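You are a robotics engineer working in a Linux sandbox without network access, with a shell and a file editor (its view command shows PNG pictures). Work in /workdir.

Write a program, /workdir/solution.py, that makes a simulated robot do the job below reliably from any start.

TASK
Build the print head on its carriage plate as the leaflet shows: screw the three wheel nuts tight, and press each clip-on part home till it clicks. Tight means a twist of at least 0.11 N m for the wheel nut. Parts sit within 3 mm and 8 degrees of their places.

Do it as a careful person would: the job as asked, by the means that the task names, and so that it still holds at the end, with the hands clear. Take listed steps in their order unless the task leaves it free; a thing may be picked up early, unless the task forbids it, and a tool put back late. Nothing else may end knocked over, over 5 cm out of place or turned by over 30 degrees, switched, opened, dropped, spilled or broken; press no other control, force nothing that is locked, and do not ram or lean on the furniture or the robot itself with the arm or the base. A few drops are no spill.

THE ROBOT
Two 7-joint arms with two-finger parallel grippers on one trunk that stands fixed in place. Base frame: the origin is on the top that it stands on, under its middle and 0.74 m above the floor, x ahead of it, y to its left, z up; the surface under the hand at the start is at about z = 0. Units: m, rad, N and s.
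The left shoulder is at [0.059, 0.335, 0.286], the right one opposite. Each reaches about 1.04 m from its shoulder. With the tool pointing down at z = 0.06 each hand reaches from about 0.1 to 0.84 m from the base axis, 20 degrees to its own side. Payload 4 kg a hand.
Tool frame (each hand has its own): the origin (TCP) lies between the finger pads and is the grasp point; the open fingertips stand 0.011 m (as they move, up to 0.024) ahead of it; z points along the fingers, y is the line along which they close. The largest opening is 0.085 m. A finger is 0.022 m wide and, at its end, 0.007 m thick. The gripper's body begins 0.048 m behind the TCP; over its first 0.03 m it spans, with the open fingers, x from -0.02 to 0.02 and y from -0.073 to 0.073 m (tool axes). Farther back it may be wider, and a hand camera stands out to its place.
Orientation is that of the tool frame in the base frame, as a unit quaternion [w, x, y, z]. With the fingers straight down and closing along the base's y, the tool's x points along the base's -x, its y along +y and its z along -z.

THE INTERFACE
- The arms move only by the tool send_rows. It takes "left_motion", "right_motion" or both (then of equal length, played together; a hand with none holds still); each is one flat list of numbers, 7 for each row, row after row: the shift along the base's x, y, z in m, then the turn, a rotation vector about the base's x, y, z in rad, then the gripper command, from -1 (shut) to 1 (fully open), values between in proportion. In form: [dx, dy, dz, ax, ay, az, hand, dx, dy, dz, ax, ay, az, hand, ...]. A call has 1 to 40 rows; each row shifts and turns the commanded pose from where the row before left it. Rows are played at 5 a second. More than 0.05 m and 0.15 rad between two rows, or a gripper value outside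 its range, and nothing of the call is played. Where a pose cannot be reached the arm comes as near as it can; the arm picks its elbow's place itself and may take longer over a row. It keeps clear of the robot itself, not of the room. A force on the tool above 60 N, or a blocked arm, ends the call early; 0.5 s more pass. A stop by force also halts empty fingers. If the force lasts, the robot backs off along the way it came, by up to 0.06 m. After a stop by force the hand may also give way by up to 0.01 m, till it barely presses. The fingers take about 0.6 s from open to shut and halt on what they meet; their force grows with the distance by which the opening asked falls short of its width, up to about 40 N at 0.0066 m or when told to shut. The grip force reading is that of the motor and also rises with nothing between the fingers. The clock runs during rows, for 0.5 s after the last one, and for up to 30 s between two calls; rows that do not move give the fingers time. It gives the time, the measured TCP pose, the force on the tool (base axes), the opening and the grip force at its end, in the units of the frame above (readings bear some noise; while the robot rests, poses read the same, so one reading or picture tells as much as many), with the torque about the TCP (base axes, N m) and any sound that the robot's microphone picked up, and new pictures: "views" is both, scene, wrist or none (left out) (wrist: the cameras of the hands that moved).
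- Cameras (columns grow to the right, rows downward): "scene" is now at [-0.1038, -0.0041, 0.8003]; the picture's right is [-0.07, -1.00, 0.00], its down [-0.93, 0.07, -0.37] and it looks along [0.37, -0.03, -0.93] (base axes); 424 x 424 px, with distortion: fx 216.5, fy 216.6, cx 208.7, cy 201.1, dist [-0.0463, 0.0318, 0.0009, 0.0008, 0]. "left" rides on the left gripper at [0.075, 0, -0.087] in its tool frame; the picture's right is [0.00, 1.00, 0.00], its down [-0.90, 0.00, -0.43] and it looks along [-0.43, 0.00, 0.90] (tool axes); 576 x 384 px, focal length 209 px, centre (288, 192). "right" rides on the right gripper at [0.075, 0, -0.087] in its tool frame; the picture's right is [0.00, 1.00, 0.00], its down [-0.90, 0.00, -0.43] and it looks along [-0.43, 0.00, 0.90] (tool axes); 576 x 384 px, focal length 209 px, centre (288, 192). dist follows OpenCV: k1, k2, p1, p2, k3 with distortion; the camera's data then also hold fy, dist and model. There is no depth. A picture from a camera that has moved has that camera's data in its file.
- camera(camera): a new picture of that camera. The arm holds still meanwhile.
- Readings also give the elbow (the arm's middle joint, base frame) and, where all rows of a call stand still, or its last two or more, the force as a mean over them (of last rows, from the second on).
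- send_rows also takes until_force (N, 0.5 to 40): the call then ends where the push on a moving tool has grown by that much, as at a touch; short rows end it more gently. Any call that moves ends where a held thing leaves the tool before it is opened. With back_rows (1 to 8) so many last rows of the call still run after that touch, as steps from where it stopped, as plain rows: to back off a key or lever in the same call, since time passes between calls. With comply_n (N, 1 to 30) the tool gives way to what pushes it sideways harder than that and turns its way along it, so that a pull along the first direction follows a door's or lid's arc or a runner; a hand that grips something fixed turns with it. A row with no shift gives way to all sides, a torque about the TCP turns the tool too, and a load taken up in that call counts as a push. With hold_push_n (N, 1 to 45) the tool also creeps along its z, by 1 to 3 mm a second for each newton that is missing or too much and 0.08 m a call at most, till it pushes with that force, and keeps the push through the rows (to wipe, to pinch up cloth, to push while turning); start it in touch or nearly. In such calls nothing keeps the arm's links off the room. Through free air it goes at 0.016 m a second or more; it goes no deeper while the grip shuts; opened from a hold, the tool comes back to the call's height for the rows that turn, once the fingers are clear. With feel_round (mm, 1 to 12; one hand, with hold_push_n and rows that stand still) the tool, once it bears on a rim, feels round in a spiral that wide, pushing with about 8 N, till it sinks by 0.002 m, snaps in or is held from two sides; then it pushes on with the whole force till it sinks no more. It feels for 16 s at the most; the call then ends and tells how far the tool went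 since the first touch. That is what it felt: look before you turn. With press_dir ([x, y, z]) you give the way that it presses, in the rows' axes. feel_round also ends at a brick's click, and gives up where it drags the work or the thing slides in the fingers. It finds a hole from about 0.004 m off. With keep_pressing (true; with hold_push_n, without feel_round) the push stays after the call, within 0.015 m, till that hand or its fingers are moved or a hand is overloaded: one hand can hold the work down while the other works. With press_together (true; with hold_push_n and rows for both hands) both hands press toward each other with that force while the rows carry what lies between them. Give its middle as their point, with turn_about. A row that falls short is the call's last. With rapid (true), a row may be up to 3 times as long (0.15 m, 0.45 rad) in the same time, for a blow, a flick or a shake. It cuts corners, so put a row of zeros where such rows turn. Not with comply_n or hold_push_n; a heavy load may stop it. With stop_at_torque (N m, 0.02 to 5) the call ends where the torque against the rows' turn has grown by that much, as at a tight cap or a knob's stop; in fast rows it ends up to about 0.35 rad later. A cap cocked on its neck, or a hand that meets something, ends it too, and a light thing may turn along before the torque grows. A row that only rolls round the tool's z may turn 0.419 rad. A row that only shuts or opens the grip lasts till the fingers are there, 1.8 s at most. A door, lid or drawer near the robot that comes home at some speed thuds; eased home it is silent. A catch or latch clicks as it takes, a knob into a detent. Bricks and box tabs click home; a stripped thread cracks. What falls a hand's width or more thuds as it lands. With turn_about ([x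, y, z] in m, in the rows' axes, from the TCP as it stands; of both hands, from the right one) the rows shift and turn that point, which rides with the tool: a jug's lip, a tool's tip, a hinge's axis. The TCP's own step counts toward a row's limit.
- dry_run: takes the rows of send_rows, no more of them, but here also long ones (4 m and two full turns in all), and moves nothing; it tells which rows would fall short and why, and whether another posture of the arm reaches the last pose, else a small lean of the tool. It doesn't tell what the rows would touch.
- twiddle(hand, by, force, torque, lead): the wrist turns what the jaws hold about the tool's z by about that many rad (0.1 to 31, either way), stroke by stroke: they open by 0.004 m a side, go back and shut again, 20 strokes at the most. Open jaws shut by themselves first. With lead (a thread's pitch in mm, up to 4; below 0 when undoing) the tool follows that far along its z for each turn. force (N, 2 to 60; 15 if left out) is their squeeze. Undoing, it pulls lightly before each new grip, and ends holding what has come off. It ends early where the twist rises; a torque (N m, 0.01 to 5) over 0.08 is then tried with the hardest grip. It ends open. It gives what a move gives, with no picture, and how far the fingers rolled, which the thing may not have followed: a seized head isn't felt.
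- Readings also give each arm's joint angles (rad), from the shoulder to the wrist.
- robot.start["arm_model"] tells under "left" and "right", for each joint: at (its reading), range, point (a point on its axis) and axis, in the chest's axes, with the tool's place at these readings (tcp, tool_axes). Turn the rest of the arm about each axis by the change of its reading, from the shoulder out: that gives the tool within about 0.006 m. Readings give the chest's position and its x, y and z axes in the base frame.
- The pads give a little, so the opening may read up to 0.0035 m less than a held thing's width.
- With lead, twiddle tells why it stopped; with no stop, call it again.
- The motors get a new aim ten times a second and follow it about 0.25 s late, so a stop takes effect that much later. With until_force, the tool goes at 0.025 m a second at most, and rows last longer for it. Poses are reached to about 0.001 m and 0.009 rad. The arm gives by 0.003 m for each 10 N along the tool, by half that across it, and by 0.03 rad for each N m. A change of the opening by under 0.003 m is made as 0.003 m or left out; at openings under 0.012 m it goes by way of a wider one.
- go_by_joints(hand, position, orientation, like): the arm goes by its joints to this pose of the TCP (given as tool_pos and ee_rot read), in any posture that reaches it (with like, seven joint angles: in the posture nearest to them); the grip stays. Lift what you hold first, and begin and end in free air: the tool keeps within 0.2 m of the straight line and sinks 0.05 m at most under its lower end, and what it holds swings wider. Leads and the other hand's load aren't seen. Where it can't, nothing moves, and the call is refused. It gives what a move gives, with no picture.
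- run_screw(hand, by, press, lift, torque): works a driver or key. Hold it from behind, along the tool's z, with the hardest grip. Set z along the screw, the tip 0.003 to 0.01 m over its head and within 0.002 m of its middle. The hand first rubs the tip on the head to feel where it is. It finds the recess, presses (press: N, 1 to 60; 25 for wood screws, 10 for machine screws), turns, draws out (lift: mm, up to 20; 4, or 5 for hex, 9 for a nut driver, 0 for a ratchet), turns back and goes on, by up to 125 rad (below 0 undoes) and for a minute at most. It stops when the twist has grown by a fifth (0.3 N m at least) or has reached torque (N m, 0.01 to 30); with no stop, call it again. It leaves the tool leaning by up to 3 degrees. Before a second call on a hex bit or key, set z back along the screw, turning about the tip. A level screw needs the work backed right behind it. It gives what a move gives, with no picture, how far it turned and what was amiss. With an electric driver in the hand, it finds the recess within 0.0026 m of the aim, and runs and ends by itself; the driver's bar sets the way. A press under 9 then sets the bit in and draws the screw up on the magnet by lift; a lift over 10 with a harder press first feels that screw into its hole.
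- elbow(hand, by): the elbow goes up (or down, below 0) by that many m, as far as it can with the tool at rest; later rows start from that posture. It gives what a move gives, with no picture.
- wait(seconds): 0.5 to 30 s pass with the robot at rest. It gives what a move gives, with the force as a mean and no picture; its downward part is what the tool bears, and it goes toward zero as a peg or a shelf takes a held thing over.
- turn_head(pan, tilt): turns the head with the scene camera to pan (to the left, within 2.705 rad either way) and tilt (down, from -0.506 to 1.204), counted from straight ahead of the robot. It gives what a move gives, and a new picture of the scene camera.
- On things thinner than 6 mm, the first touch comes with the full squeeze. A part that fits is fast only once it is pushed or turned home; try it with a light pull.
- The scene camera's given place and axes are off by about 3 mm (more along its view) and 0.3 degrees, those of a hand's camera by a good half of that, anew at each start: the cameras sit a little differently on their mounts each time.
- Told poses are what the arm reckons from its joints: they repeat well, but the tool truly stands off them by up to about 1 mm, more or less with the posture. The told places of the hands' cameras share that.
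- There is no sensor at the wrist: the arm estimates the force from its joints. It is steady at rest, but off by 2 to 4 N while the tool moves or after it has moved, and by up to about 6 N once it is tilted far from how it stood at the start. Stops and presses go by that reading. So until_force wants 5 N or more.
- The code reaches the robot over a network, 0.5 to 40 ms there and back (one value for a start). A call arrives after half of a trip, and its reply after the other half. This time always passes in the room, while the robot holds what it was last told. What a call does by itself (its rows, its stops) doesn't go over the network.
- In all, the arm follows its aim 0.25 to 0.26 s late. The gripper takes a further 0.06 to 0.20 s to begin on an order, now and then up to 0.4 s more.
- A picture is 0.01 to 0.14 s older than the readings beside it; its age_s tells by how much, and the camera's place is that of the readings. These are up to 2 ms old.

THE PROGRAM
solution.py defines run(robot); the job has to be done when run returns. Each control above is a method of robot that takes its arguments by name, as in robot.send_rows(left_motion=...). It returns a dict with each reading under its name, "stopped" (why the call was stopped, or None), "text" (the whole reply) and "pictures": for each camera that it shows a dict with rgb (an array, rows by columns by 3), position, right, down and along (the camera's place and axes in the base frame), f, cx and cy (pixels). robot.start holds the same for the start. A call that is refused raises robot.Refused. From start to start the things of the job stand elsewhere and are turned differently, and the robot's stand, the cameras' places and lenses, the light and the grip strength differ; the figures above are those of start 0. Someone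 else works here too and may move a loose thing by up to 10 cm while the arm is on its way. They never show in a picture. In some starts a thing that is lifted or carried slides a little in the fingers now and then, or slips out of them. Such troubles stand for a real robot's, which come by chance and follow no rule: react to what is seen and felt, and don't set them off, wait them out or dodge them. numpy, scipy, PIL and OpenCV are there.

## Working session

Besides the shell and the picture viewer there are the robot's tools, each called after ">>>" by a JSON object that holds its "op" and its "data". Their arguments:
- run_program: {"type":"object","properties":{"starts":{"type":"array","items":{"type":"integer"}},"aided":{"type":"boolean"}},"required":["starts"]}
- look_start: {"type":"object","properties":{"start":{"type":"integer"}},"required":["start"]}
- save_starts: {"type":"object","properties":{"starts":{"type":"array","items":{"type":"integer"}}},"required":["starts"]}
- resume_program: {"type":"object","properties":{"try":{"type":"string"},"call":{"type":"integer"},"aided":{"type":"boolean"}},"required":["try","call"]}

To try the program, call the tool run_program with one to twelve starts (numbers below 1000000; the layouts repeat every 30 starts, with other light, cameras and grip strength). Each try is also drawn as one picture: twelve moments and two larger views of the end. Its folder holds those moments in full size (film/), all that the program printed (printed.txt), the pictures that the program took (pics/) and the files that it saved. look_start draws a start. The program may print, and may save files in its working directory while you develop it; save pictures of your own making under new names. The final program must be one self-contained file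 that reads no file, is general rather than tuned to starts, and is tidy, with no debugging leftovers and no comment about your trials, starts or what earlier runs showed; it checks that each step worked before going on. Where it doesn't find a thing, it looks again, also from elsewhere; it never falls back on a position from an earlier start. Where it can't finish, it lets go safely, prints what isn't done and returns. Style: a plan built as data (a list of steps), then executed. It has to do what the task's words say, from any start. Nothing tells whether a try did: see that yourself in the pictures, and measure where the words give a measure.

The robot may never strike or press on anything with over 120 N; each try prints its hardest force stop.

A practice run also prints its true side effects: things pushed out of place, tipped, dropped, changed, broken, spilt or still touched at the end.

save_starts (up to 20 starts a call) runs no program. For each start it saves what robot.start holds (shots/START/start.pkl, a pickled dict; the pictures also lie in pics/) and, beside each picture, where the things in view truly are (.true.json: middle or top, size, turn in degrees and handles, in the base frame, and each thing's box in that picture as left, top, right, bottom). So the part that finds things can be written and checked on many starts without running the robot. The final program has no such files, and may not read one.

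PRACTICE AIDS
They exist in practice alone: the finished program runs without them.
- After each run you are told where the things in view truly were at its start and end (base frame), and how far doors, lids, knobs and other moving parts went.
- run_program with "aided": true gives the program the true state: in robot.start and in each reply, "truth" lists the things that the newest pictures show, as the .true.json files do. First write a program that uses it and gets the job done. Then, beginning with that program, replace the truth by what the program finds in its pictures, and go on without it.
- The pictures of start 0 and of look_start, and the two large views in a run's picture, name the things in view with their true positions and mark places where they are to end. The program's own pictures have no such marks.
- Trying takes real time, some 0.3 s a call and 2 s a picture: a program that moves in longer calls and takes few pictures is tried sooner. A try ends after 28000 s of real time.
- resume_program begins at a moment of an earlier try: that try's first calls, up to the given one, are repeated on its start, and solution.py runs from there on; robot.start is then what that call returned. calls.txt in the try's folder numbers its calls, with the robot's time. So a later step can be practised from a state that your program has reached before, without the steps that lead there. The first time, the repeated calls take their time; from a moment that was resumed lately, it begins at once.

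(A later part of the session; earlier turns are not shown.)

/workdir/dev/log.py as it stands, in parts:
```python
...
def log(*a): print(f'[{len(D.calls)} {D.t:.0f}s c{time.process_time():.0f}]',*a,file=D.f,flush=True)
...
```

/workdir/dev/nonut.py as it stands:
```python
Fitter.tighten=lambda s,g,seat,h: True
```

```bash
cd /workdir
cut -c1-250 runs/013_start22/log.txt | sed -n '1,75p'
```

```text
[0 0s c1] swing left [-0.31  0.44 -0.75  1.56  0.31  1.26  2.65]
[1 8s c1] swing right [-0.13  0.31 -0.78  1.45  0.22  1.47  2.5 ]
[2 15s c1] survey 0
[3 16s c1]    ~ send_rows left joints allow a turn about the tool's z of: [4.363, -4.538]
[5 18s c1]    ~ send_rows left joints allow a turn about the tool's z of: [4.363, -4.538]
[7 21s c1]    ~ send_rows left joints allow a turn about the tool's z of: [4.712, -3.665]
[9 23s c1]    ~ send_rows left joints allow a turn about the tool's z of: [5.585, -2.269]
[11 26s c1]    ~ send_rows left joints allow a turn about the tool's z of: [3.84, -4.014]
[13 30s c1]    ~ send_rows left joints allow a turn about the tool's z of: [4.189, -4.712]
[14 32s c1]    ~ send_rows right joints allow a turn about the tool's z of: [4.538, -4.363]
[16 34s c1]    ~ send_rows right joints allow a turn about the tool's z of: [4.538, -4.363]
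[18 37s c1]    ~ send_rows right joints allow a turn about the tool's z of: [3.665, -4.712]
[20 39s c1]    ~ send_rows right joints allow a turn about the tool's z of: [2.269, -5.585]
[22 42s c1]    ~ send_rows right joints allow a turn about the tool's z of: [4.014, -3.84]
[24 49s c4]    ~ send_rows right joints allow a turn about the tool's z of: [5.236, -2.967]
[26 52s c4]    ~ send_rows right joints allow a turn about the tool's z of: [3.84, -4.363]
[28 56s c4]    ~ send_rows right joints allow a turn about the tool's z of: [2.269, -5.934]
[30 62s c5]    ~ send_rows right joints allow a turn about the tool's z of: [4.712, -4.189]
[31 67s c5]    ~ send_rows left joints allow a turn about the tool's z of: [2.967, -5.411]
[33 70s c5]    ~ send_rows left joints allow a turn about the tool's z of: [4.363, -3.84]
[35 74s c5]    ~ send_rows left joints allow a turn about the tool's z of: [5.934, -2.269]
[36 74s c16] board left [317.97   5.73  13.     0.01   0.09 -90.07] trim [ 2.74 -0.35 -2.48 -0.41  0.06 -0.06]
[36 74s c16] board right [317.41   5.76  13.     0.05   0.11 -90.08] trim [ 0.8  -0.18 -1.18 -0.04  0.25 -0.05]
[36 74s c16] found saddle [ 268.54 -128.89   24.57] up [0. 0. 1.] score 0.59
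[36 74s c16] found guard [ 309.43 -285.61   13.08] up [-0. -0.  1.] score 0.71
[36 74s c16] found probe [372.66 296.63  16.38] up [0. 0. 1.] score 0.62
[36 74s c16] found nut [423.38 327.33  15.92] up [-0. -0.  1.] score 0.78
[36 74s c16] found nut [291.39 274.63  15.94] up [0. 0. 1.] score 0.68
[36 74s c16] found nut [434.46 255.8   15.94] up [0. 0. 1.] score 0.66
[36 74s c16] found blower [ 375.39 -271.07   15.16] up [0. 0. 1.] score 0.64
[36 74s c16] found fan [ 357.34 -204.12   13.72] up [0. 0. 1.] score 0.68
[36 74s c16] found clamp [ 232.28 -320.28   14.34] up [-0.  0.  1.] score 0.72
[36 74s c16] found hot end [ 278.05 -201.     18.54] up [-0.    0.02  1.  ] score 0.48
[36 74s c16] found spacer [175.6  -57.03   4.97] up [-0. -0.  1.] score 0.89
[36 74s c16] found spacer [242.86 210.53  13.86] up [-0.  0.  1.] score 0.77
[36 74s c16] found spacer [259.8  318.63  14.99] up [-1.  0. -0.] score 0.37
[36 74s c16] found wheel [317.63 135.46  13.89] up [0. 0. 1.] score 0.76
[36 74s c16] found wheel [317.65 190.41  13.83] up [ 0. -0.  1.] score 0.69
[36 74s c16] found wheel [353.84 240.6   13.89] up [-0.  0.  1.] score 0.66
[36 74s c16] found shroud [ 350.41 -136.05   27.61] up [ 0. -0.  1.] score 0.50
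[36 74s c16] found belt grip [ 432.19 -123.02   16.37] up [ 0. -0.  1.] score 0.50
[36 74s c16] found belt grip [420.61  25.51  16.34] up [0. 0. 1.] score 0.41
[36 74s c16] ===== 0 spacer
[37 89s c17]    ~ send_rows left joints allow a turn about the tool's z of: [5.411, -2.618]
[38 89s c17] examined spacer [175.75 -57.6    4.99] up [-0.  0.  1.] score 0.91 moved 0.6 | truth off [-0.25  0.4  -0.01] yaw 0 tilt 0
[38 89s c17] take left direct cost 0.9 lean 0 slide 0.0 depth 3.0 w 12 open 24
[39 91s c17]    ~ send_rows left joints allow a turn about the tool's z of: [4.887, -2.967]
[40 94s c17]    ~ send_rows left joints allow a turn about the tool's z of: [4.887, -3.142]
[40 94s c17]   lower True [-0.05  0.6  -1.13] turn [ 0.22 -0.05 -0.16]
[41 94s c17]   last look 0.82 area 439
[42 96s c17]    ~ send_rows left joints allow a turn about the tool's z of: [4.887, -3.142]
[43 96s c17]   hold [0.1  0.27 0.  ] y 0.27 agree 0.79/76 like 0.64 tilted [ 0.   -0.17 -0.   -1.42  0.    0.  ] 0.83
[44 97s c17]    ~ send_rows left joints allow a turn about the tool's z of: [4.887, -2.967]
[44 97s c17]   width 0.0123 joints [ 1.2   0.52 -0.11  1.94  0.09  0.68 -0.85]
[45 99s c17]    ~ send_rows left joints allow a turn about the tool's z of: [4.887, -3.316]
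[46 99s c17]   hold [-0.2  -0.45  0.  ] y -0.18 agree 0.47/75 like 0.49 tilted [ 0.03 -0.56 -0.   -5.8   0.    0.  ] 0.52
[46 99s c17]   seat [ 0.05  0.31  0.   -0.    0.   -0.03]
[47 100s c17]    ~ send_rows left joints allow a turn about the tool's z of: [4.887, -3.316]
[48 104s c17]    ~ send_rows left joints allow a turn about the tool's z of: [4.887, -3.316] | stopped in row 14 (left hand): the force on the tool changed by as much as was asked; the commanded pose now lies on the row's line, as far along as the to
[48 104s c17]   push 8 rel [ 0.13  0.46 -0.1 ] F [-0.2  1.3  0.3] clicks 0 w 0.0123
[49 104s c17]    ~ send_rows left joints allow a turn about the tool's z of: [4.887, -3.316]
[50 106s c17]    ~ send_rows left joints allow a turn about the tool's z of: [4.887, -3.316]
[51 106s c17]   sits [-0.13 -0.15 -0.01 -0.    0.    0.  ] agree 0.41/112 like 0.32 | truth off [ 0.02  0.66 -0.01] yaw 0 tilt 0
[51 106s c17] ===== 1 spacer
[52 110s c17]    ~ send_rows left joints allow a turn about the tool's z of: [4.189, -4.712]
[53 114s c17]    ~ send_rows right joints allow a turn about the tool's z of: [2.967, -4.538]
[54 114s c17] examined spacer [242.37 210.75  13.99] up [-0. -0.  1.] score 0.65 moved 0.5 | truth off [-0.63  0.75 -0.01] yaw 0 tilt 0
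[54 114s c17] take right direct cost 2.3 lean 0 slide -0.0 depth 3.0 w 12 open 24
[55 116s c17]    ~ send_rows right joints allow a turn about the tool's z of: [2.967, -4.538]
[56 119s c17]    ~ send_rows right joints allow a turn about the tool's z of: [2.967, -4.538]
[56 119s c17]   lower True [-1.07  0.05 -0.83] turn [-0.33 -0.08  0.17]
[57 119s c17]   last look 0.66 area 454
[58 120s c17]    ~ send_rows right joints allow a turn about the tool's z of: [2.967, -4.538]
[59 120s c17]   hold [ 0.49 -0.55  0.  ] y -0.55 agree 0.69/77 like 0.46 tilted [-0.03 -0.03 -0.   -0.27  0.    0.  ] 0.67
[60 122s c17]    ~ send_rows right joints allow a turn about the tool's z of: [2.967, -4.538]
```

```bash
cd /workdir && for s in 22 0 7 19; do echo "== $s"; grep -E "=====|last look" runs/013_start$s/log.txt | awk '{ if ($4=="=====") printf "\n%s %s: ",$6,$7; else printf "%s ",$6 }' | tr '\n' ';'; echo; done
```

```text
== 22
;spacer : 0.82 ;spacer : 0.66 ;spacer : 0.71 0.60 ;wheel : 0.47 ;wheel : 0.32 ;wheel : 0.43 ;nut : 0.57 ;nut : 0.53 ;nut : 0.63 0.60 0.60 ;saddle : 0.56 ;hot end: 0.40 ;clamp : 0.58 0.72 ;shroud : 0.45 ;fan : 0.50 ;guard : 0.64 ;blower : 0.65 ;probe : 0.52 ;belt grip: 0.16 ;belt grip: 0.14 0.14 0.13 0.14 0.14 0.15 0.12 0.14 0.31 0.14 
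== 0
;spacer : 0.72 ;spacer : 0.78 ;spacer : 0.63 0.76 ;wheel : 0.40 ;wheel : 0.40 ;wheel : 0.61 ;nut : 0.57 ;nut : 0.62 ;nut : 0.53 ;saddle : 0.58 ;hot end: 0.50 ;clamp : 0.57 0.73 ;shroud : 0.48 0.47 ;fan : 0.54 ;guard : 0.66 ;blower : 0.55 ;probe : 0.65 ;belt grip: 0.13 0.14 0.14 0.13 0.14 0.14 0.15 0.14 0.13 0.12 
== 7
;spacer : 0.83 ;spacer : 0.64 0.66 ;spacer : 0.01 0.57 ;wheel : 0.54 ;wheel : 0.45 ;wheel : 0.51 ;nut : 0.52 ;nut : 0.54 ;nut : 0.52 0.39 0.59 ;saddle : 0.57 ;hot end: 0.45 ;clamp : 0.42 0.75 ;shroud : 0.41 ;fan : 0.51 ;guard : 0.72 0.67 ;blower : 0.68 0.70 ;probe : 0.55 ;belt grip: 0.15 0.14 0.13 0.15 ;belt grip: 0.15 0.13 0.13 0.14 0.13 0.15 
== 19
;spacer : 0.65 ;spacer : 0.68 ;spacer : 0.78 0.72 ;wheel : 0.38 ;wheel : 0.44 ;wheel : 0.23 0.36 ;nut : 0.48 ;nut : 0.54 ;nut : 0.50 ;saddle : 0.67 ;hot end: 0.54 ;clamp : 0.26 0.77 0.69 ;shroud : 0.55 ;fan : 0.58 ;guard : 0.75 ;blower : 0.67 ;probe : 0.57 0.63 0.54 0.40 0.39 0.57 ;belt grip: 0.15 0.14 0.14 0.14 0.09 0.15 ;belt grip: 0.10 0.15 0.11 0.15 0.09 0.15 
```

```bash
cd /workdir; ls; ls src dev runs; wc -l src/*.py
```

```text
dev
geo.py
mk.sh
pics
row0a.png
row0b.png
row1a.png
row1b.png
row2a.png
row2b.png
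runs
shots
solution.py
src
src_v1
start0
tab.py
v.png
v2.png
v3.png
v4.png
dev:
a1.py
a2.py
a3.py
a4.py
b1.py
b2.py
b3.py
b4.py
b5.py
b6.py
b7.py
b8.py
b9.py
base.py
c1.py
c2.py
c3.py
chk.py
crop.py
dimfit.py
e1.py
e2.py
e3.py
fitparts.py
fitplate.py
gprof.py
leafplane.py
log.py
mosaic.py
mounts22.pkl
nonut.py
off.py
ortho.py
p1.py
p2.py
partdefs.py
parts_0.pkl
parts_10.pkl
parts_14.pkl
parts_15.pkl
parts_17.pkl
parts_19.pkl
parts_23.pkl
parts_27.pkl
parts_28.pkl
parts_29.pkl
parts_3.pkl
parts_7.pkl
show.py
t_ik.py
vis0.py
x1.py
x2.py
x3.py
xlib.py

runs:
002_start1
004_start0
005_start0
006_start22
007_start22
008_start22
009_start22
010_start22
011_start22
011_start52
012_start0
012_start10
012_start14
012_start15
012_start17
012_start19
012_start23
012_start27
012_start28
012_start29
012_start3
012_start7
013_start0
013_start19
013_start22
013_start7

src:
a_geom.py
b_parts.py
c_fit.py
d_find.py
e_arm.py
f_grasp.py
g_job.py
  185 src/a_geom.py
  160 src/b_parts.py
  164 src/c_fit.py
  311 src/d_find.py
  197 src/e_arm.py
  220 src/f_grasp.py
  377 src/g_job.py
 1614 total
```

```bash
cd /workdir; cat src/g_job.py; cat dev/log.py; cat dev/nonut.py
```

```text
# ---------------------------------------------------------------- the work

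TIGHT = 0.16        # N m, with a margin over the twist that the task asks for
PITCH = 0.8         # mm
SEARCH_ORDER = [SADDLE, GUARD, PROBE, NUT, BLOWER, FAN, CLAMP, HOT_END, SPACER, WHEEL, SHROUD, BELT_GRIP]


class Setback(Exception):
    """An attempt has failed; another may work."""


class Stuck(Exception):
    """The job can't go on."""


def survey_poses(side):
    return [pointing_down(0.34, 0.36 * side, 0.17, np.pi) @ spin(y=-0.35), pointing_down(0.42, 0.36 * side, 0.17, np.pi),
            pointing_down(0.42, 0.11 * side, 0.17, np.pi), pointing_down(0.24, 0.08 * side, 0.17, np.pi),
            pointing_down(0.16, -0.08 * side, 0.17, np.pi - side * np.pi / 2)]


class Bench:
    """Knows where the board and the parts are, and looks for them."""

    def __init__(self, robot):
        self.arms = [Arm(robot, "left"), Arm(robot, "right")]
        self.board = None
        self.loose, self.done = [], []
        self.mirages = []               # parts that a close look did not bear out

    def fitted(self, board):
        return [Part(step.kind, seat_of(step, board), 1.0) for step in self.done]

    def solids(self, board):
        return [(part.kind.shape, part.frame) for part in self.fitted(board)]

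    def around(self, but=None):
        return Surroundings(self.board, self.arms, [part for part in self.loose + self.fitted(self.board) if part is not but])

    def go(self, arm, goal, opening=None):
        """Takes one hand to the goal, with the other out of its way."""
        for other in self.arms:
            if other is not arm or not len(arm.load) and abs(arm.reading("joint angles")[2]) > 1.1:
                other.go_home()
        return arm.travel(goal, opening)

    def views_from(self, arm, poses):
        views = []
        for tool in poses:
            self.go(arm, tool, WIDEST)
            views.append(arm.look())
        return views

    def survey(self, twist):
        """Pictures of the whole table, with the hands twisted by that angle."""
        views = []
        for arm in self.arms:
            poses = [arm.freed(tool @ spin(z=twist)) for tool in survey_poses(arm.sign)]
            own = self.views_from(arm, [tool for tool in poses if arm.chain.solve(tool) is not None])
            arm.table_colour = table_colour(own) if arm.table_colour is None else arm.table_colour
            views += own
        return views

    def look_around(self, arm, part, distance):
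        return self.views_from(arm, viewpoints(arm, part.frame, part.place, distance, self.around()))

    def set_up(self):
        """Finds the board, the plate as each arm sees it, and the parts."""
        for arm in self.arms:
            arm.swing_home()
        views = []
        for twist in (0, 0.7, -0.7):
            views += self.survey(twist)
            board = find_board(views)
            if board is not None:
                break
        else:
            raise Stuck("the board is nowhere to be seen")
        board = calibrate(views, board)
        for arm in reversed(self.arms):
            arm.board = board
            close = self.views_from(arm, [pointing_down(*board[:2, 3], 0.1 + 0.02 * abs(k), np.pi - arm.sign * (1.5 * k + 0.6))
                                          for k in (1, 0, -1)])
            arm.board = self.board = calibrate(close, board)
            if agreement(close, PLATE, arm.board)[0] < 0.35:
                raise Stuck("the plate can't be made out")
            views += close
        for kind in SEARCH_ORDER:
            self.note(views, kind)

    def missing(self, kind):
        return sum(step.kind is kind for step in PLAN[len(self.done):]) - sum(part.kind is kind for part in self.loose)

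    def note(self, views, kind, on_plate=False):
        """Adds the missing parts of that kind which the pictures show."""
        if self.missing(kind) > 0:
            known = self.loose + self.fitted(self.board) + [part for part in self.mirages if part.kind is kind]
            self.loose += search(views, kind, self.board, known, self.missing(kind), on_plate)

    def look_for(self, kind, arm=None, last=None):
        """Looks for missing parts: where the arm last had one, and then all over the table."""
        rounds = [lambda: [arm.look()], lambda: self.look_around(arm, last, 0.13)] if arm else []
        views = []
        for more in rounds + [partial(self.survey, twist) for twist in (0, 0.7, -0.7)]:
            views += more()
            for on_plate in (False, True):
                self.note(views, kind, on_plate)
            if self.missing(kind) <= 0:
                return
        self.mirages.clear()
        self.note(views, kind, True)

    def is_plain(self, part):
        """Whether one picture is enough to tell how the part lies."""
        heights = ground(self.board, apply(part.frame, part.kind.shape.cloud))
        return part.frame[2, 2] > 0.999 and np.ptp(heights) < MM and not part.kind.puzzling

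    def examine(self, part, arm, thorough):
        """The part as new pictures show it: the one from where the hand is and, in doubt, some from its sides."""
        kind, painted = part.kind, (part.kind.painted.min(0) + part.kind.painted.max(0)) / 2

        def best_in(views, enough):
            found = [measured(views, kind, part.frame, arm.board)]
            found += [part_at(views, view, view.project(apply(part.frame, painted)), kind, arm.board, enough)
                      for view in views if view.shows(part.place[None]).all()]
            others = [other for other in self.loose + self.fitted(arm.board) if other is not part]
            return max((seen for seen in found if seen and not any(seen.overlaps(other) for other in others)),
                       key=lambda seen: seen.score, default=Part(kind, part.frame, 0.0))

        views = [] if thorough else [arm.look()]
        seen = best_in(views, SURE + 0.12)
        if thorough or seen.score > SURE / 2 and not (seen.score > SURE and self.is_plain(seen)):
            views += self.look_around(arm, part, 0.075)
            seen = best_in(views, 1.0)
        self.loose.remove(part)
        if seen.score < 0.8 * SURE:
            self.mirages.append(part)
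            self.look_for(kind, arm, part)
            raise Setback(f"the {kind.name} is not where it was")
        for index, other in enumerate(self.loose):
            if norm(other.place - seen.place) < 0.08:
                fresh = measured(views, other.kind, other.frame, arm.board)
                self.loose[index] = fresh if fresh.score > max(SURE, 0.8 * other.score) else other
        self.loose.append(seen)
        return seen


class Fitter(Bench):
    """Takes the parts and fits them."""

    def __init__(self, robot):
        super().__init__(robot)
        self.failures = []              # arms and tool poses with which the present step has gone wrong
        self.detour = 0                 # the cost of setting a part down on the way; it grows each time
        self.held = None

    def carry_out(self, step):
        self.failures, self.detour, trouble = [], 5, None
        for _ in range(10):
            try:
                grasp = self.take(self.choose(step))
                if grasp.direct and self.mount(grasp, step):
                    self.done.append(step)
                    return
                self.detour += 3
                self.set_down()
            except Setback as setback:
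                trouble = setback
        raise Stuck(trouble or f"the {step.kind.name} won't go onto its seat")

    def choose(self, step):
        """A grasp, planned on fresh pictures, of a part for the step or else of one that is in its way."""
        if self.missing(step.kind) > 0:
            self.look_for(step.kind)
        parts = [part for part in self.loose if part.kind is step.kind]
        if not parts:
            raise Stuck(f"no {step.kind.name} is to be found")
        grasp, part = self.fresh_grasp(parts, seat_of(step, self.board))
        if not grasp:
            near = [other for other in self.loose if other is not part and norm(other.place - part.place) < 0.07]
            grasp = near and self.fresh_grasp(near, None)[0]
        if not grasp:
            raise Setback(f"the fingers can't get at the {step.kind.name}")
        return grasp

    def fresh_grasp(self, parts, seat):
        """Goes to the handiest of the parts and examines it; gives its grasp, if there is one, and the part."""
        plans = [(best_grasp(part, seat, self.around(part), self.failures, self.detour), part) for part in parts]
        grasp, part = min(plans, key=lambda plan: plan[0].cost if plan[0] else np.inf)
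        arm = grasp.arm if grasp else max(self.arms, key=lambda arm: arm.sign * part.place[1])
        thorough = not grasp or not self.is_plain(part) or bool(self.failures)
        if not thorough:
            self.go(arm, arm.freed(grasp.tool), WIDEST)
        part = self.examine(part, arm, thorough)
        return best_grasp(part, seat, self.around(part), self.failures, self.detour), part

    def give_up(self, grasp, reason):
        """Opens the fingers and draws back from a grasp that has gone wrong."""
        self.failures.append((grasp.arm, grasp.tool))
        grasp.arm.grip(grasp.opening)
        grasp.arm.rise()
        raise Setback(reason)

    def take(self, grasp):
        """Closes the fingers on the part and lifts it; the grasp then tells where it sits in them."""
        arm, part, kind = grasp.arm, grasp.part, grasp.part.kind
        above = arm.freed(grasp.tool)
        self.go(arm, above, grasp.opening)
        if not arm.is_at(above) or not arm.lower(grasp.tool):
            self.give_up(grasp, f"the hand is stopped short of the {kind.name}")
        view = arm.look()
        frame = fit([view], kind.shape, part.frame, spread((2, 2, 0.1), (0.1, 0.1, 4 if kind.turns else 0.1)), level=True)
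        score, area, _ = likeness(view, kind, frame, 2)
        if area and score < SURE / 2:
            self.give_up(grasp, f"the {kind.name} is not between the fingers")
        arm.grip(0)
        if abs(arm.opening - grasp.handle.width) > 3.5 * MM:
            self.give_up(grasp, f"the fingers have not closed squarely on the {kind.name}")
        moved = apply(frame, kind.shape.middle) - part.place + grasp.tool[:3, 3] - arm.tool[:3, 3]
        grasp.hold = pose(moved @ arm.tool[:3, :3] * (1, 0, 1)) @ grasp.hold
        if grasp.direct:
            grasp.hold = self.hold_in(arm.look(), grasp)
        self.loose.remove(part)
        self.held, arm.load = grasp, apply(grasp.hold, kind.shape.corners)
        arm.rise()
        self.check_hold()
        return grasp

    def hold_in(self, view, grasp):
        """The held part's frame in the tool's, as the picture shows it."""
        return inverse(view.tool) @ fit([view], grasp.part.kind.shape, view.tool @ grasp.hold, spread((1.5, 1.5, 0.05), 0.05))

    def check_hold(self):
        """If the part has left the fingers, looks for it."""
        grasp = self.held
        arm, kind = grasp.arm, grasp.part.kind
        if arm.opening < grasp.handle.width - 4 * MM or "left the tool" in (arm.reply["stopped"] or ""):
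            last = Part(kind, laid_level(kind.shape, arm.tool @ grasp.hold, self.board), 0.0)
            self.release()
            arm.travel(arm.freed(arm.aim), WIDEST)
            self.look_for(kind, arm, last)
            raise Setback(f"the {kind.name} has slipped out of the fingers")

    def release(self):
        grasp, self.held = self.held, None
        grasp.arm.load = np.zeros((0, 3))
        grasp.arm.grip(grasp.opening)

    def carry(self, goal):
        self.go(self.held.arm, goal)
        self.check_hold()

    def set_down(self):
        """Puts the held part on a free spot, or else back where it was."""
        grasp = self.held
        arm, kind = grasp.arm, grasp.part.kind
        for goal in (landing(grasp, self.around()), grasp.tool):
            if goal is not None:
                self.carry(arm.freed(goal))
                if arm.is_at(arm.freed(goal), 0.01, 0.1):
                    break
        arm.lower(goal)
        self.check_hold()
        self.loose.append(Part(kind, laid_level(kind.shape, arm.tool @ grasp.hold, self.board), SURE))
        self.release()
        arm.rise()

    def line_up(self, grasp, step):
        """Brings the part over its seat and measures both in one picture. Gives the seat, or None if the part
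        has slid in the fingers."""
        arm, shape = grasp.arm, step.kind.shape
        self.carry(shift(z=MM * (step.hover + 3)) @ seat_of(step, arm.board) @ inverse(grasp.hold))
        view = arm.look()
        hold = self.hold_in(view, grasp)
        if norm(hold[:3, 3] - grasp.hold[:3, 3]) > 1.2 * MM:
            return None
        arm.middles.append(apply(hold, grasp.handle.point)[1])
        grasp.hold = shift(y=(np.median(arm.middles) - arm.middles[-1]) / 2) @ hold
        others = self.solids(arm.board) + [(shape, view.tool @ hold)]
        return seat_of(step, fit([view], PLATE, arm.board, spread((1, 1, 0.01), (0.01, 0.01, 0.1)), (2.5, 2, 1.5), others))

    def mount(self, grasp, step):
        """Fits the held part and tells whether it did; if not, it still holds it."""
        arm, seat = grasp.arm, self.line_up(grasp, step)
        if seat is None:
            return False
        clicks, goal = arm.clicks, seat @ inverse(grasp.hold)

        def height():
            return (arm.tool[2, 3] - goal[2, 3]) / MM

        def is_in():
            self.check_hold()
            return arm.clicks > clicks or height() < step.entry

        arm.follow([shift(z=MM * step.hover) @ goal])
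        arm.push(MM * (step.hover + 2), 8)
        if arm.clicks == clicks and (step.action == "clip" or height() > min(step.entry, 1.2 + 6 * (step.action == "screw"))):
            arm.push(MM * (height() + 1), 28 if step.action == "clip" else 12)
        if not is_in():
            arm.feel_round(25 if step.action == "clip" else 10)
        if not is_in():
            self.failures.append((arm, grasp.tool))
            arm.rise()
            return False

        self.release()
        if step.action == "screw":
            home = self.tighten(grasp, seat, height())
        elif step.action == "clip":
            for force in (40, 54):
                if arm.clicks == clicks:
                    self.press_top(grasp, seat, height() if force == 40 else None, force)
            home = arm.clicks > clicks
        else:
            home = height() < 1.2 or self.press_top(grasp, seat, height(), 14) < 1.5
        arm.rise()
        if home and self.sits(arm, step):
            return True
        self.failures.append((arm, grasp.tool))
        self.loose.append(Part(step.kind, seat, SURE))
        raise Setback(f"the {step.kind.name} is not home")

    def press_top(self, grasp, seat, height, force):
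        """Presses with both fingertips on the part, which stands so many mm over its seat; tells how high it is then."""
        arm, cloud, width = grasp.arm, grasp.part.kind.shape.cloud, grasp.handle.width
        opening, top = max(7 * MM, width - 14 * MM), cloud[norm(cloud[:, :2]) < width / 2 + MM, 2].max()
        goal = seat @ pose(top * UP, grasp.hold[:3, :3].T) @ shift(z=-fingertip(opening))
        if height is not None:
            above = shift(z=MM * (height + 6)) @ goal
            arm.follow([shift(z=above[2, 3] - arm.aim[2, 3]) @ arm.aim, above], pace=0.01)
            arm.grip(opening)
        arm.push(arm.tool[2, 3] - goal[2, 3] + (force <= 40) * 2 * MM, force)
        return (arm.tool[2, 3] - goal[2, 3]) / MM

    def tighten(self, grasp, seat, height):
        """Runs the nut down its stud, from so many mm over its seat; tells whether it is down and tight."""
        arm, centred = grasp.arm, shift(x=-grasp.hold[0, 3]) @ grasp.hold
        goal = seat @ inverse(centred)
        arm.follow([shift(z=MM * height) @ goal])
        for _ in range(7):
            stopped = arm.call("twiddle", hand=arm.side, by=31, force=15, torque=TIGHT, lead=PITCH)
            if "torque" in (stopped or "") and arm.reply["fingers rolled"] < 1:
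                break
        else:
            raise Stuck("a nut does not come tight")
        if arm.tool[2, 3] - goal[2, 3] > 2 * MM:
            raise Stuck("a nut is tight before it is down")
        arm.grip(grasp.opening)
        return True

    def sits(self, arm, step):
        """Whether a picture leaves no doubt that the part is on its seat."""
        return True

    def clear_away(self):
        """Sets down what is still held and takes the hands away."""
        if self.held:
            with suppress(Setback):
                self.set_down()
        for arm in self.arms:
            arm.go_home()


def run(robot):
    fitter = Fitter(robot)
    try:
        fitter.set_up()
        for step in PLAN:
            fitter.carry_out(step)
    except (Stuck, robot.Refused) as reason:
        print(f"Stopped: {reason}.")
    fitter.clear_away()
    undone = [f"{step.action} the {step.kind.name}" for step in PLAN[len(fitter.done):]]
    print("Not done: " + ", ".join(undone) + "." if undone else "The print head is built.")


# ================= development logging (not part of the final file)
import pickle,time,traceback
np.set_printoptions(precision=2,suppress=True,linewidth=220)
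NAMES={'spacer':'wheel spacer','wheel':'carriage wheel','nut':'wheel nut','saddle':'hot end saddle','hot end':'hot end','clamp':'hot end clamp','shroud':'fan shroud','fan':'hot end fan','guard':'fan guard','blower':'part blower','probe':'bed probe','belt grip':'belt grip'}
class D: f=None; calls=[]; t=0; truth=[]; notes=[]; fitter=None
def log(*a): print(f'[{len(D.calls)} {D.t:.0f}s c{time.process_time():.0f}]',*a,file=D.f,flush=True)
def show(T): return np.r_[T[:3,3]/MM,np.degrees(turn_of(T))]
class Proxy:
    def __init__(s,r): s.r=r; s.start=r.start; s.Refused=r.Refused
    def __getattr__(s,n):
        def f(**k):
            try: o=getattr(s.r,n)(**k)
            except s.Refused as e: D.calls.append((n,k,str(e))); log('REFUSED',n,e); raise
            d={a:b for a,b in o.items() if a!='pictures'}; d['pictures']={c:{a:b for a,b in p.items() if a!='rgb'} for c,p in o.get('pictures',{}).items()}
            D.calls.append((n,k,d)); D.t=o.get('time_s',D.t)
            if o.get('truth'): D.truth=o['truth']
            x=[l for l in o['text'].split('\n') if l and not l.startswith(('left_','right_','time_s','chest','head','truth','pictures','stopped: None'))]
            x=' | '.join(x)
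            if n!='camera' and x and not(k.get('until_force') and x.startswith('stopped: stopped in row') and '|' not in x and len(x)<110): log('   ~',n,x[:330])
            return o
        return f
def vs_truth(p):
    ts=[t for t in D.truth if t['name']==NAMES[p.kind.name]]
    if not ts: return ''
    t=min(ts,key=lambda t:norm(p.place-t['centre'])); e=wrap(np.radians(t['yaw']-np.degrees(np.arctan2(p.frame[1,0],p.frame[0,0])))*p.kind.turns)/max(p.kind.turns,1)
    return f"| truth off {(p.place-t['centre'])/MM} yaw {np.degrees(e):.0f} tilt {t['tilt']}"
def dpart(p): return f"{p.kind.name} {p.place/MM} up {p.frame[2,:3]} score {p.score:.2f}"
def dgrasp(g):
    h=apply(g.hold,g.handle.point)
    return f"{g.arm.side} {'direct' if g.direct else 'DETOUR up->'+str(g.lying[2,:3])} cost {g.cost:.1f} lean {np.degrees(np.arccos(min(1,-g.tool[2,2])))*np.sign(-g.tool[2,0]):.0f} slide {h[0]/MM:.1f} depth {(fingertip(g.handle.width)-h[2])/MM:.1f} w {g.handle.width/MM:.0f} open {g.opening/MM:.0f}"
def hook(cls,name,after=None,before=None):
    old=getattr(cls,name) if cls else globals()[name]
    def new(*a,**k):
        if before: before(*a,**k)
        r=old(*a,**k)
        if after: after(r,*a,**k)
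        return r
    if cls: setattr(cls,name,new)
    else: globals()[name]=new
def note(x): D.notes.append(x); log('!!',x)
hook(Fitter,'carry_out',before=lambda s,st:(setattr(D,'fitter',s),log('=====',len(s.done),st.kind.name)))
hook(Bench,'set_up',after=lambda r,s:[log('board',a.side,show(a.board),'trim',show(a.trim)) for a in s.arms]+[log('found',dpart(p)) for p in s.loose]+[note('missing '+k.name) for k in SEARCH_ORDER if s.missing(k)])
hook(Bench,'look_for',before=lambda s,k,*a:log('look_for',k.name),after=lambda r,s,k,*a:log('  now',[dpart(p) for p in s.loose if p.kind is k]))
hook(Bench,'survey',before=lambda s,t:log('survey',t))
hook(Bench,'look_around',after=lambda r,*a:log('looked around',len(r)))
hook(Bench,'examine',after=lambda r,s,p,a,t:log('examined',dpart(r),'moved',round(norm(r.place-p.place)/MM,1),vs_truth(r)))
hook(Fitter,'take',before=lambda s,g:log('take',dgrasp(g)),after=lambda r,s,g:log('  width',g.arm.opening,'joints',g.arm.reading('joint angles')))
hook(Fitter,'set_down',before=lambda s:log('set down'),after=lambda r,s:log('  at',dpart(s.loose[-1])))
def _hold(r,s,v,g):
    sh=g.part.kind.shape; F=v.tool@r; tilt=fit([v],sh,F,spread((1.5,1.5,0.05),0.05+6*g.handle.axis),(3,2,1.5,1.5))
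    log('  hold',(r-g.hold)[:3,3]/MM,'y',round(apply(r,g.handle.point)[1]/MM,2),'agree %.2f/%d'%agreement([v],sh,F),'like %.2f'%likeness(v,g.part.kind,F)[0],'tilted',show(inverse(F)@tilt),'%.2f'%agreement([v],sh,tilt)[0])
hook(Fitter,'hold_in',after=_hold)
hook(Fitter,'line_up',after=lambda r,s,g,st:note('slid '+st.kind.name) if r is None else (log('  seat',show(inverse(seat_of(st,g.arm.board))@r)),setattr(D,'goal',r@inverse(g.hold))))
def _rel(a): return f"rel {(a.tool[:3,3]-D.goal[:3,3])/MM} F {a.reading('ft_force')} clicks {a.clicks} w {a.opening}"
hook(Arm,'push',after=lambda r,a,d,f:log('  push',f,_rel(a)))
hook(Arm,'feel_round',after=lambda r,a,f:(note('feel'),log('  feel',f,_rel(a))))
hook(Arm,'lower',after=lambda r,a,g:log('  lower',r,(a.tool[:3,3]-g[:3,3])/MM,'turn',np.degrees(twist_between(g,a.tool)[3:])))
hook(Arm,'travel',after=lambda r,a,g,o=None:None if a.is_at(g) else log('  !travel off',a.side,show(g)[:3],(a.tool[:3,3]-g[:3,3])/MM,np.degrees(twist_between(g,a.tool)[3:]),a.reading('joint angles')))
hook(Arm,'swing_home',before=lambda a:log('swing',a.side,a.reading('joint angles')))
hook(Fitter,'press_top',after=lambda r,s,g,se,h,f:log('  press_top',f,round(r,2)))
hook(Fitter,'tighten',after=lambda r,s,g,se,h:log('  tightened',_rel(g.arm)))
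hook(Setback,'__init__',before=lambda s,m:note(m))
_like=likeness
def likeness(v,k,F,reach=1):
    r=_like(v,k,F,reach)
    if sys._getframe(1).f_code.co_name=='take': log('  last look %.2f area %d'%r[:2])
    return r
import sys
_sits=Fitter.sits
def sits(s,arm,step):
    r=_sits(s,arm,step)
    if not hasattr(s,'seen_on_seat'):
        v=arm.look(); S=seat_of(step,arm.board); o=s.solids(arm.board); sh=step.kind.shape
        F=fit([v],sh,S,spread((1.5,1.5,0.1),(0.1,0.1,3 if step.kind.turns else 0.1)),others=o)
        log('  sits',show(inverse(S)@F),'agree %.2f/%d'%agreement([v],sh,F,o),'like %.2f'%likeness(v,step.kind,F)[0],vs_truth(Part(step.kind,S,1)))
    return r
Fitter.sits=sits
_run=run
def run(robot):
    D.f=open('log.txt','w'); t0=time.time()
    try: _run(Proxy(robot))
    except Exception: log(traceback.format_exc()); print('EXC',traceback.format_exc()[-300:])
    pickle.dump((dict(robot.start,pictures={}),D.calls),open('calls.pkl','wb'))
    print(f'sim {D.t:.0f}s real {time.time()-t0:.0f}s cpu {time.process_time():.0f}s calls {len(D.calls)}',D.notes)
Fitter.tighten=lambda s,g,seat,h: True
```

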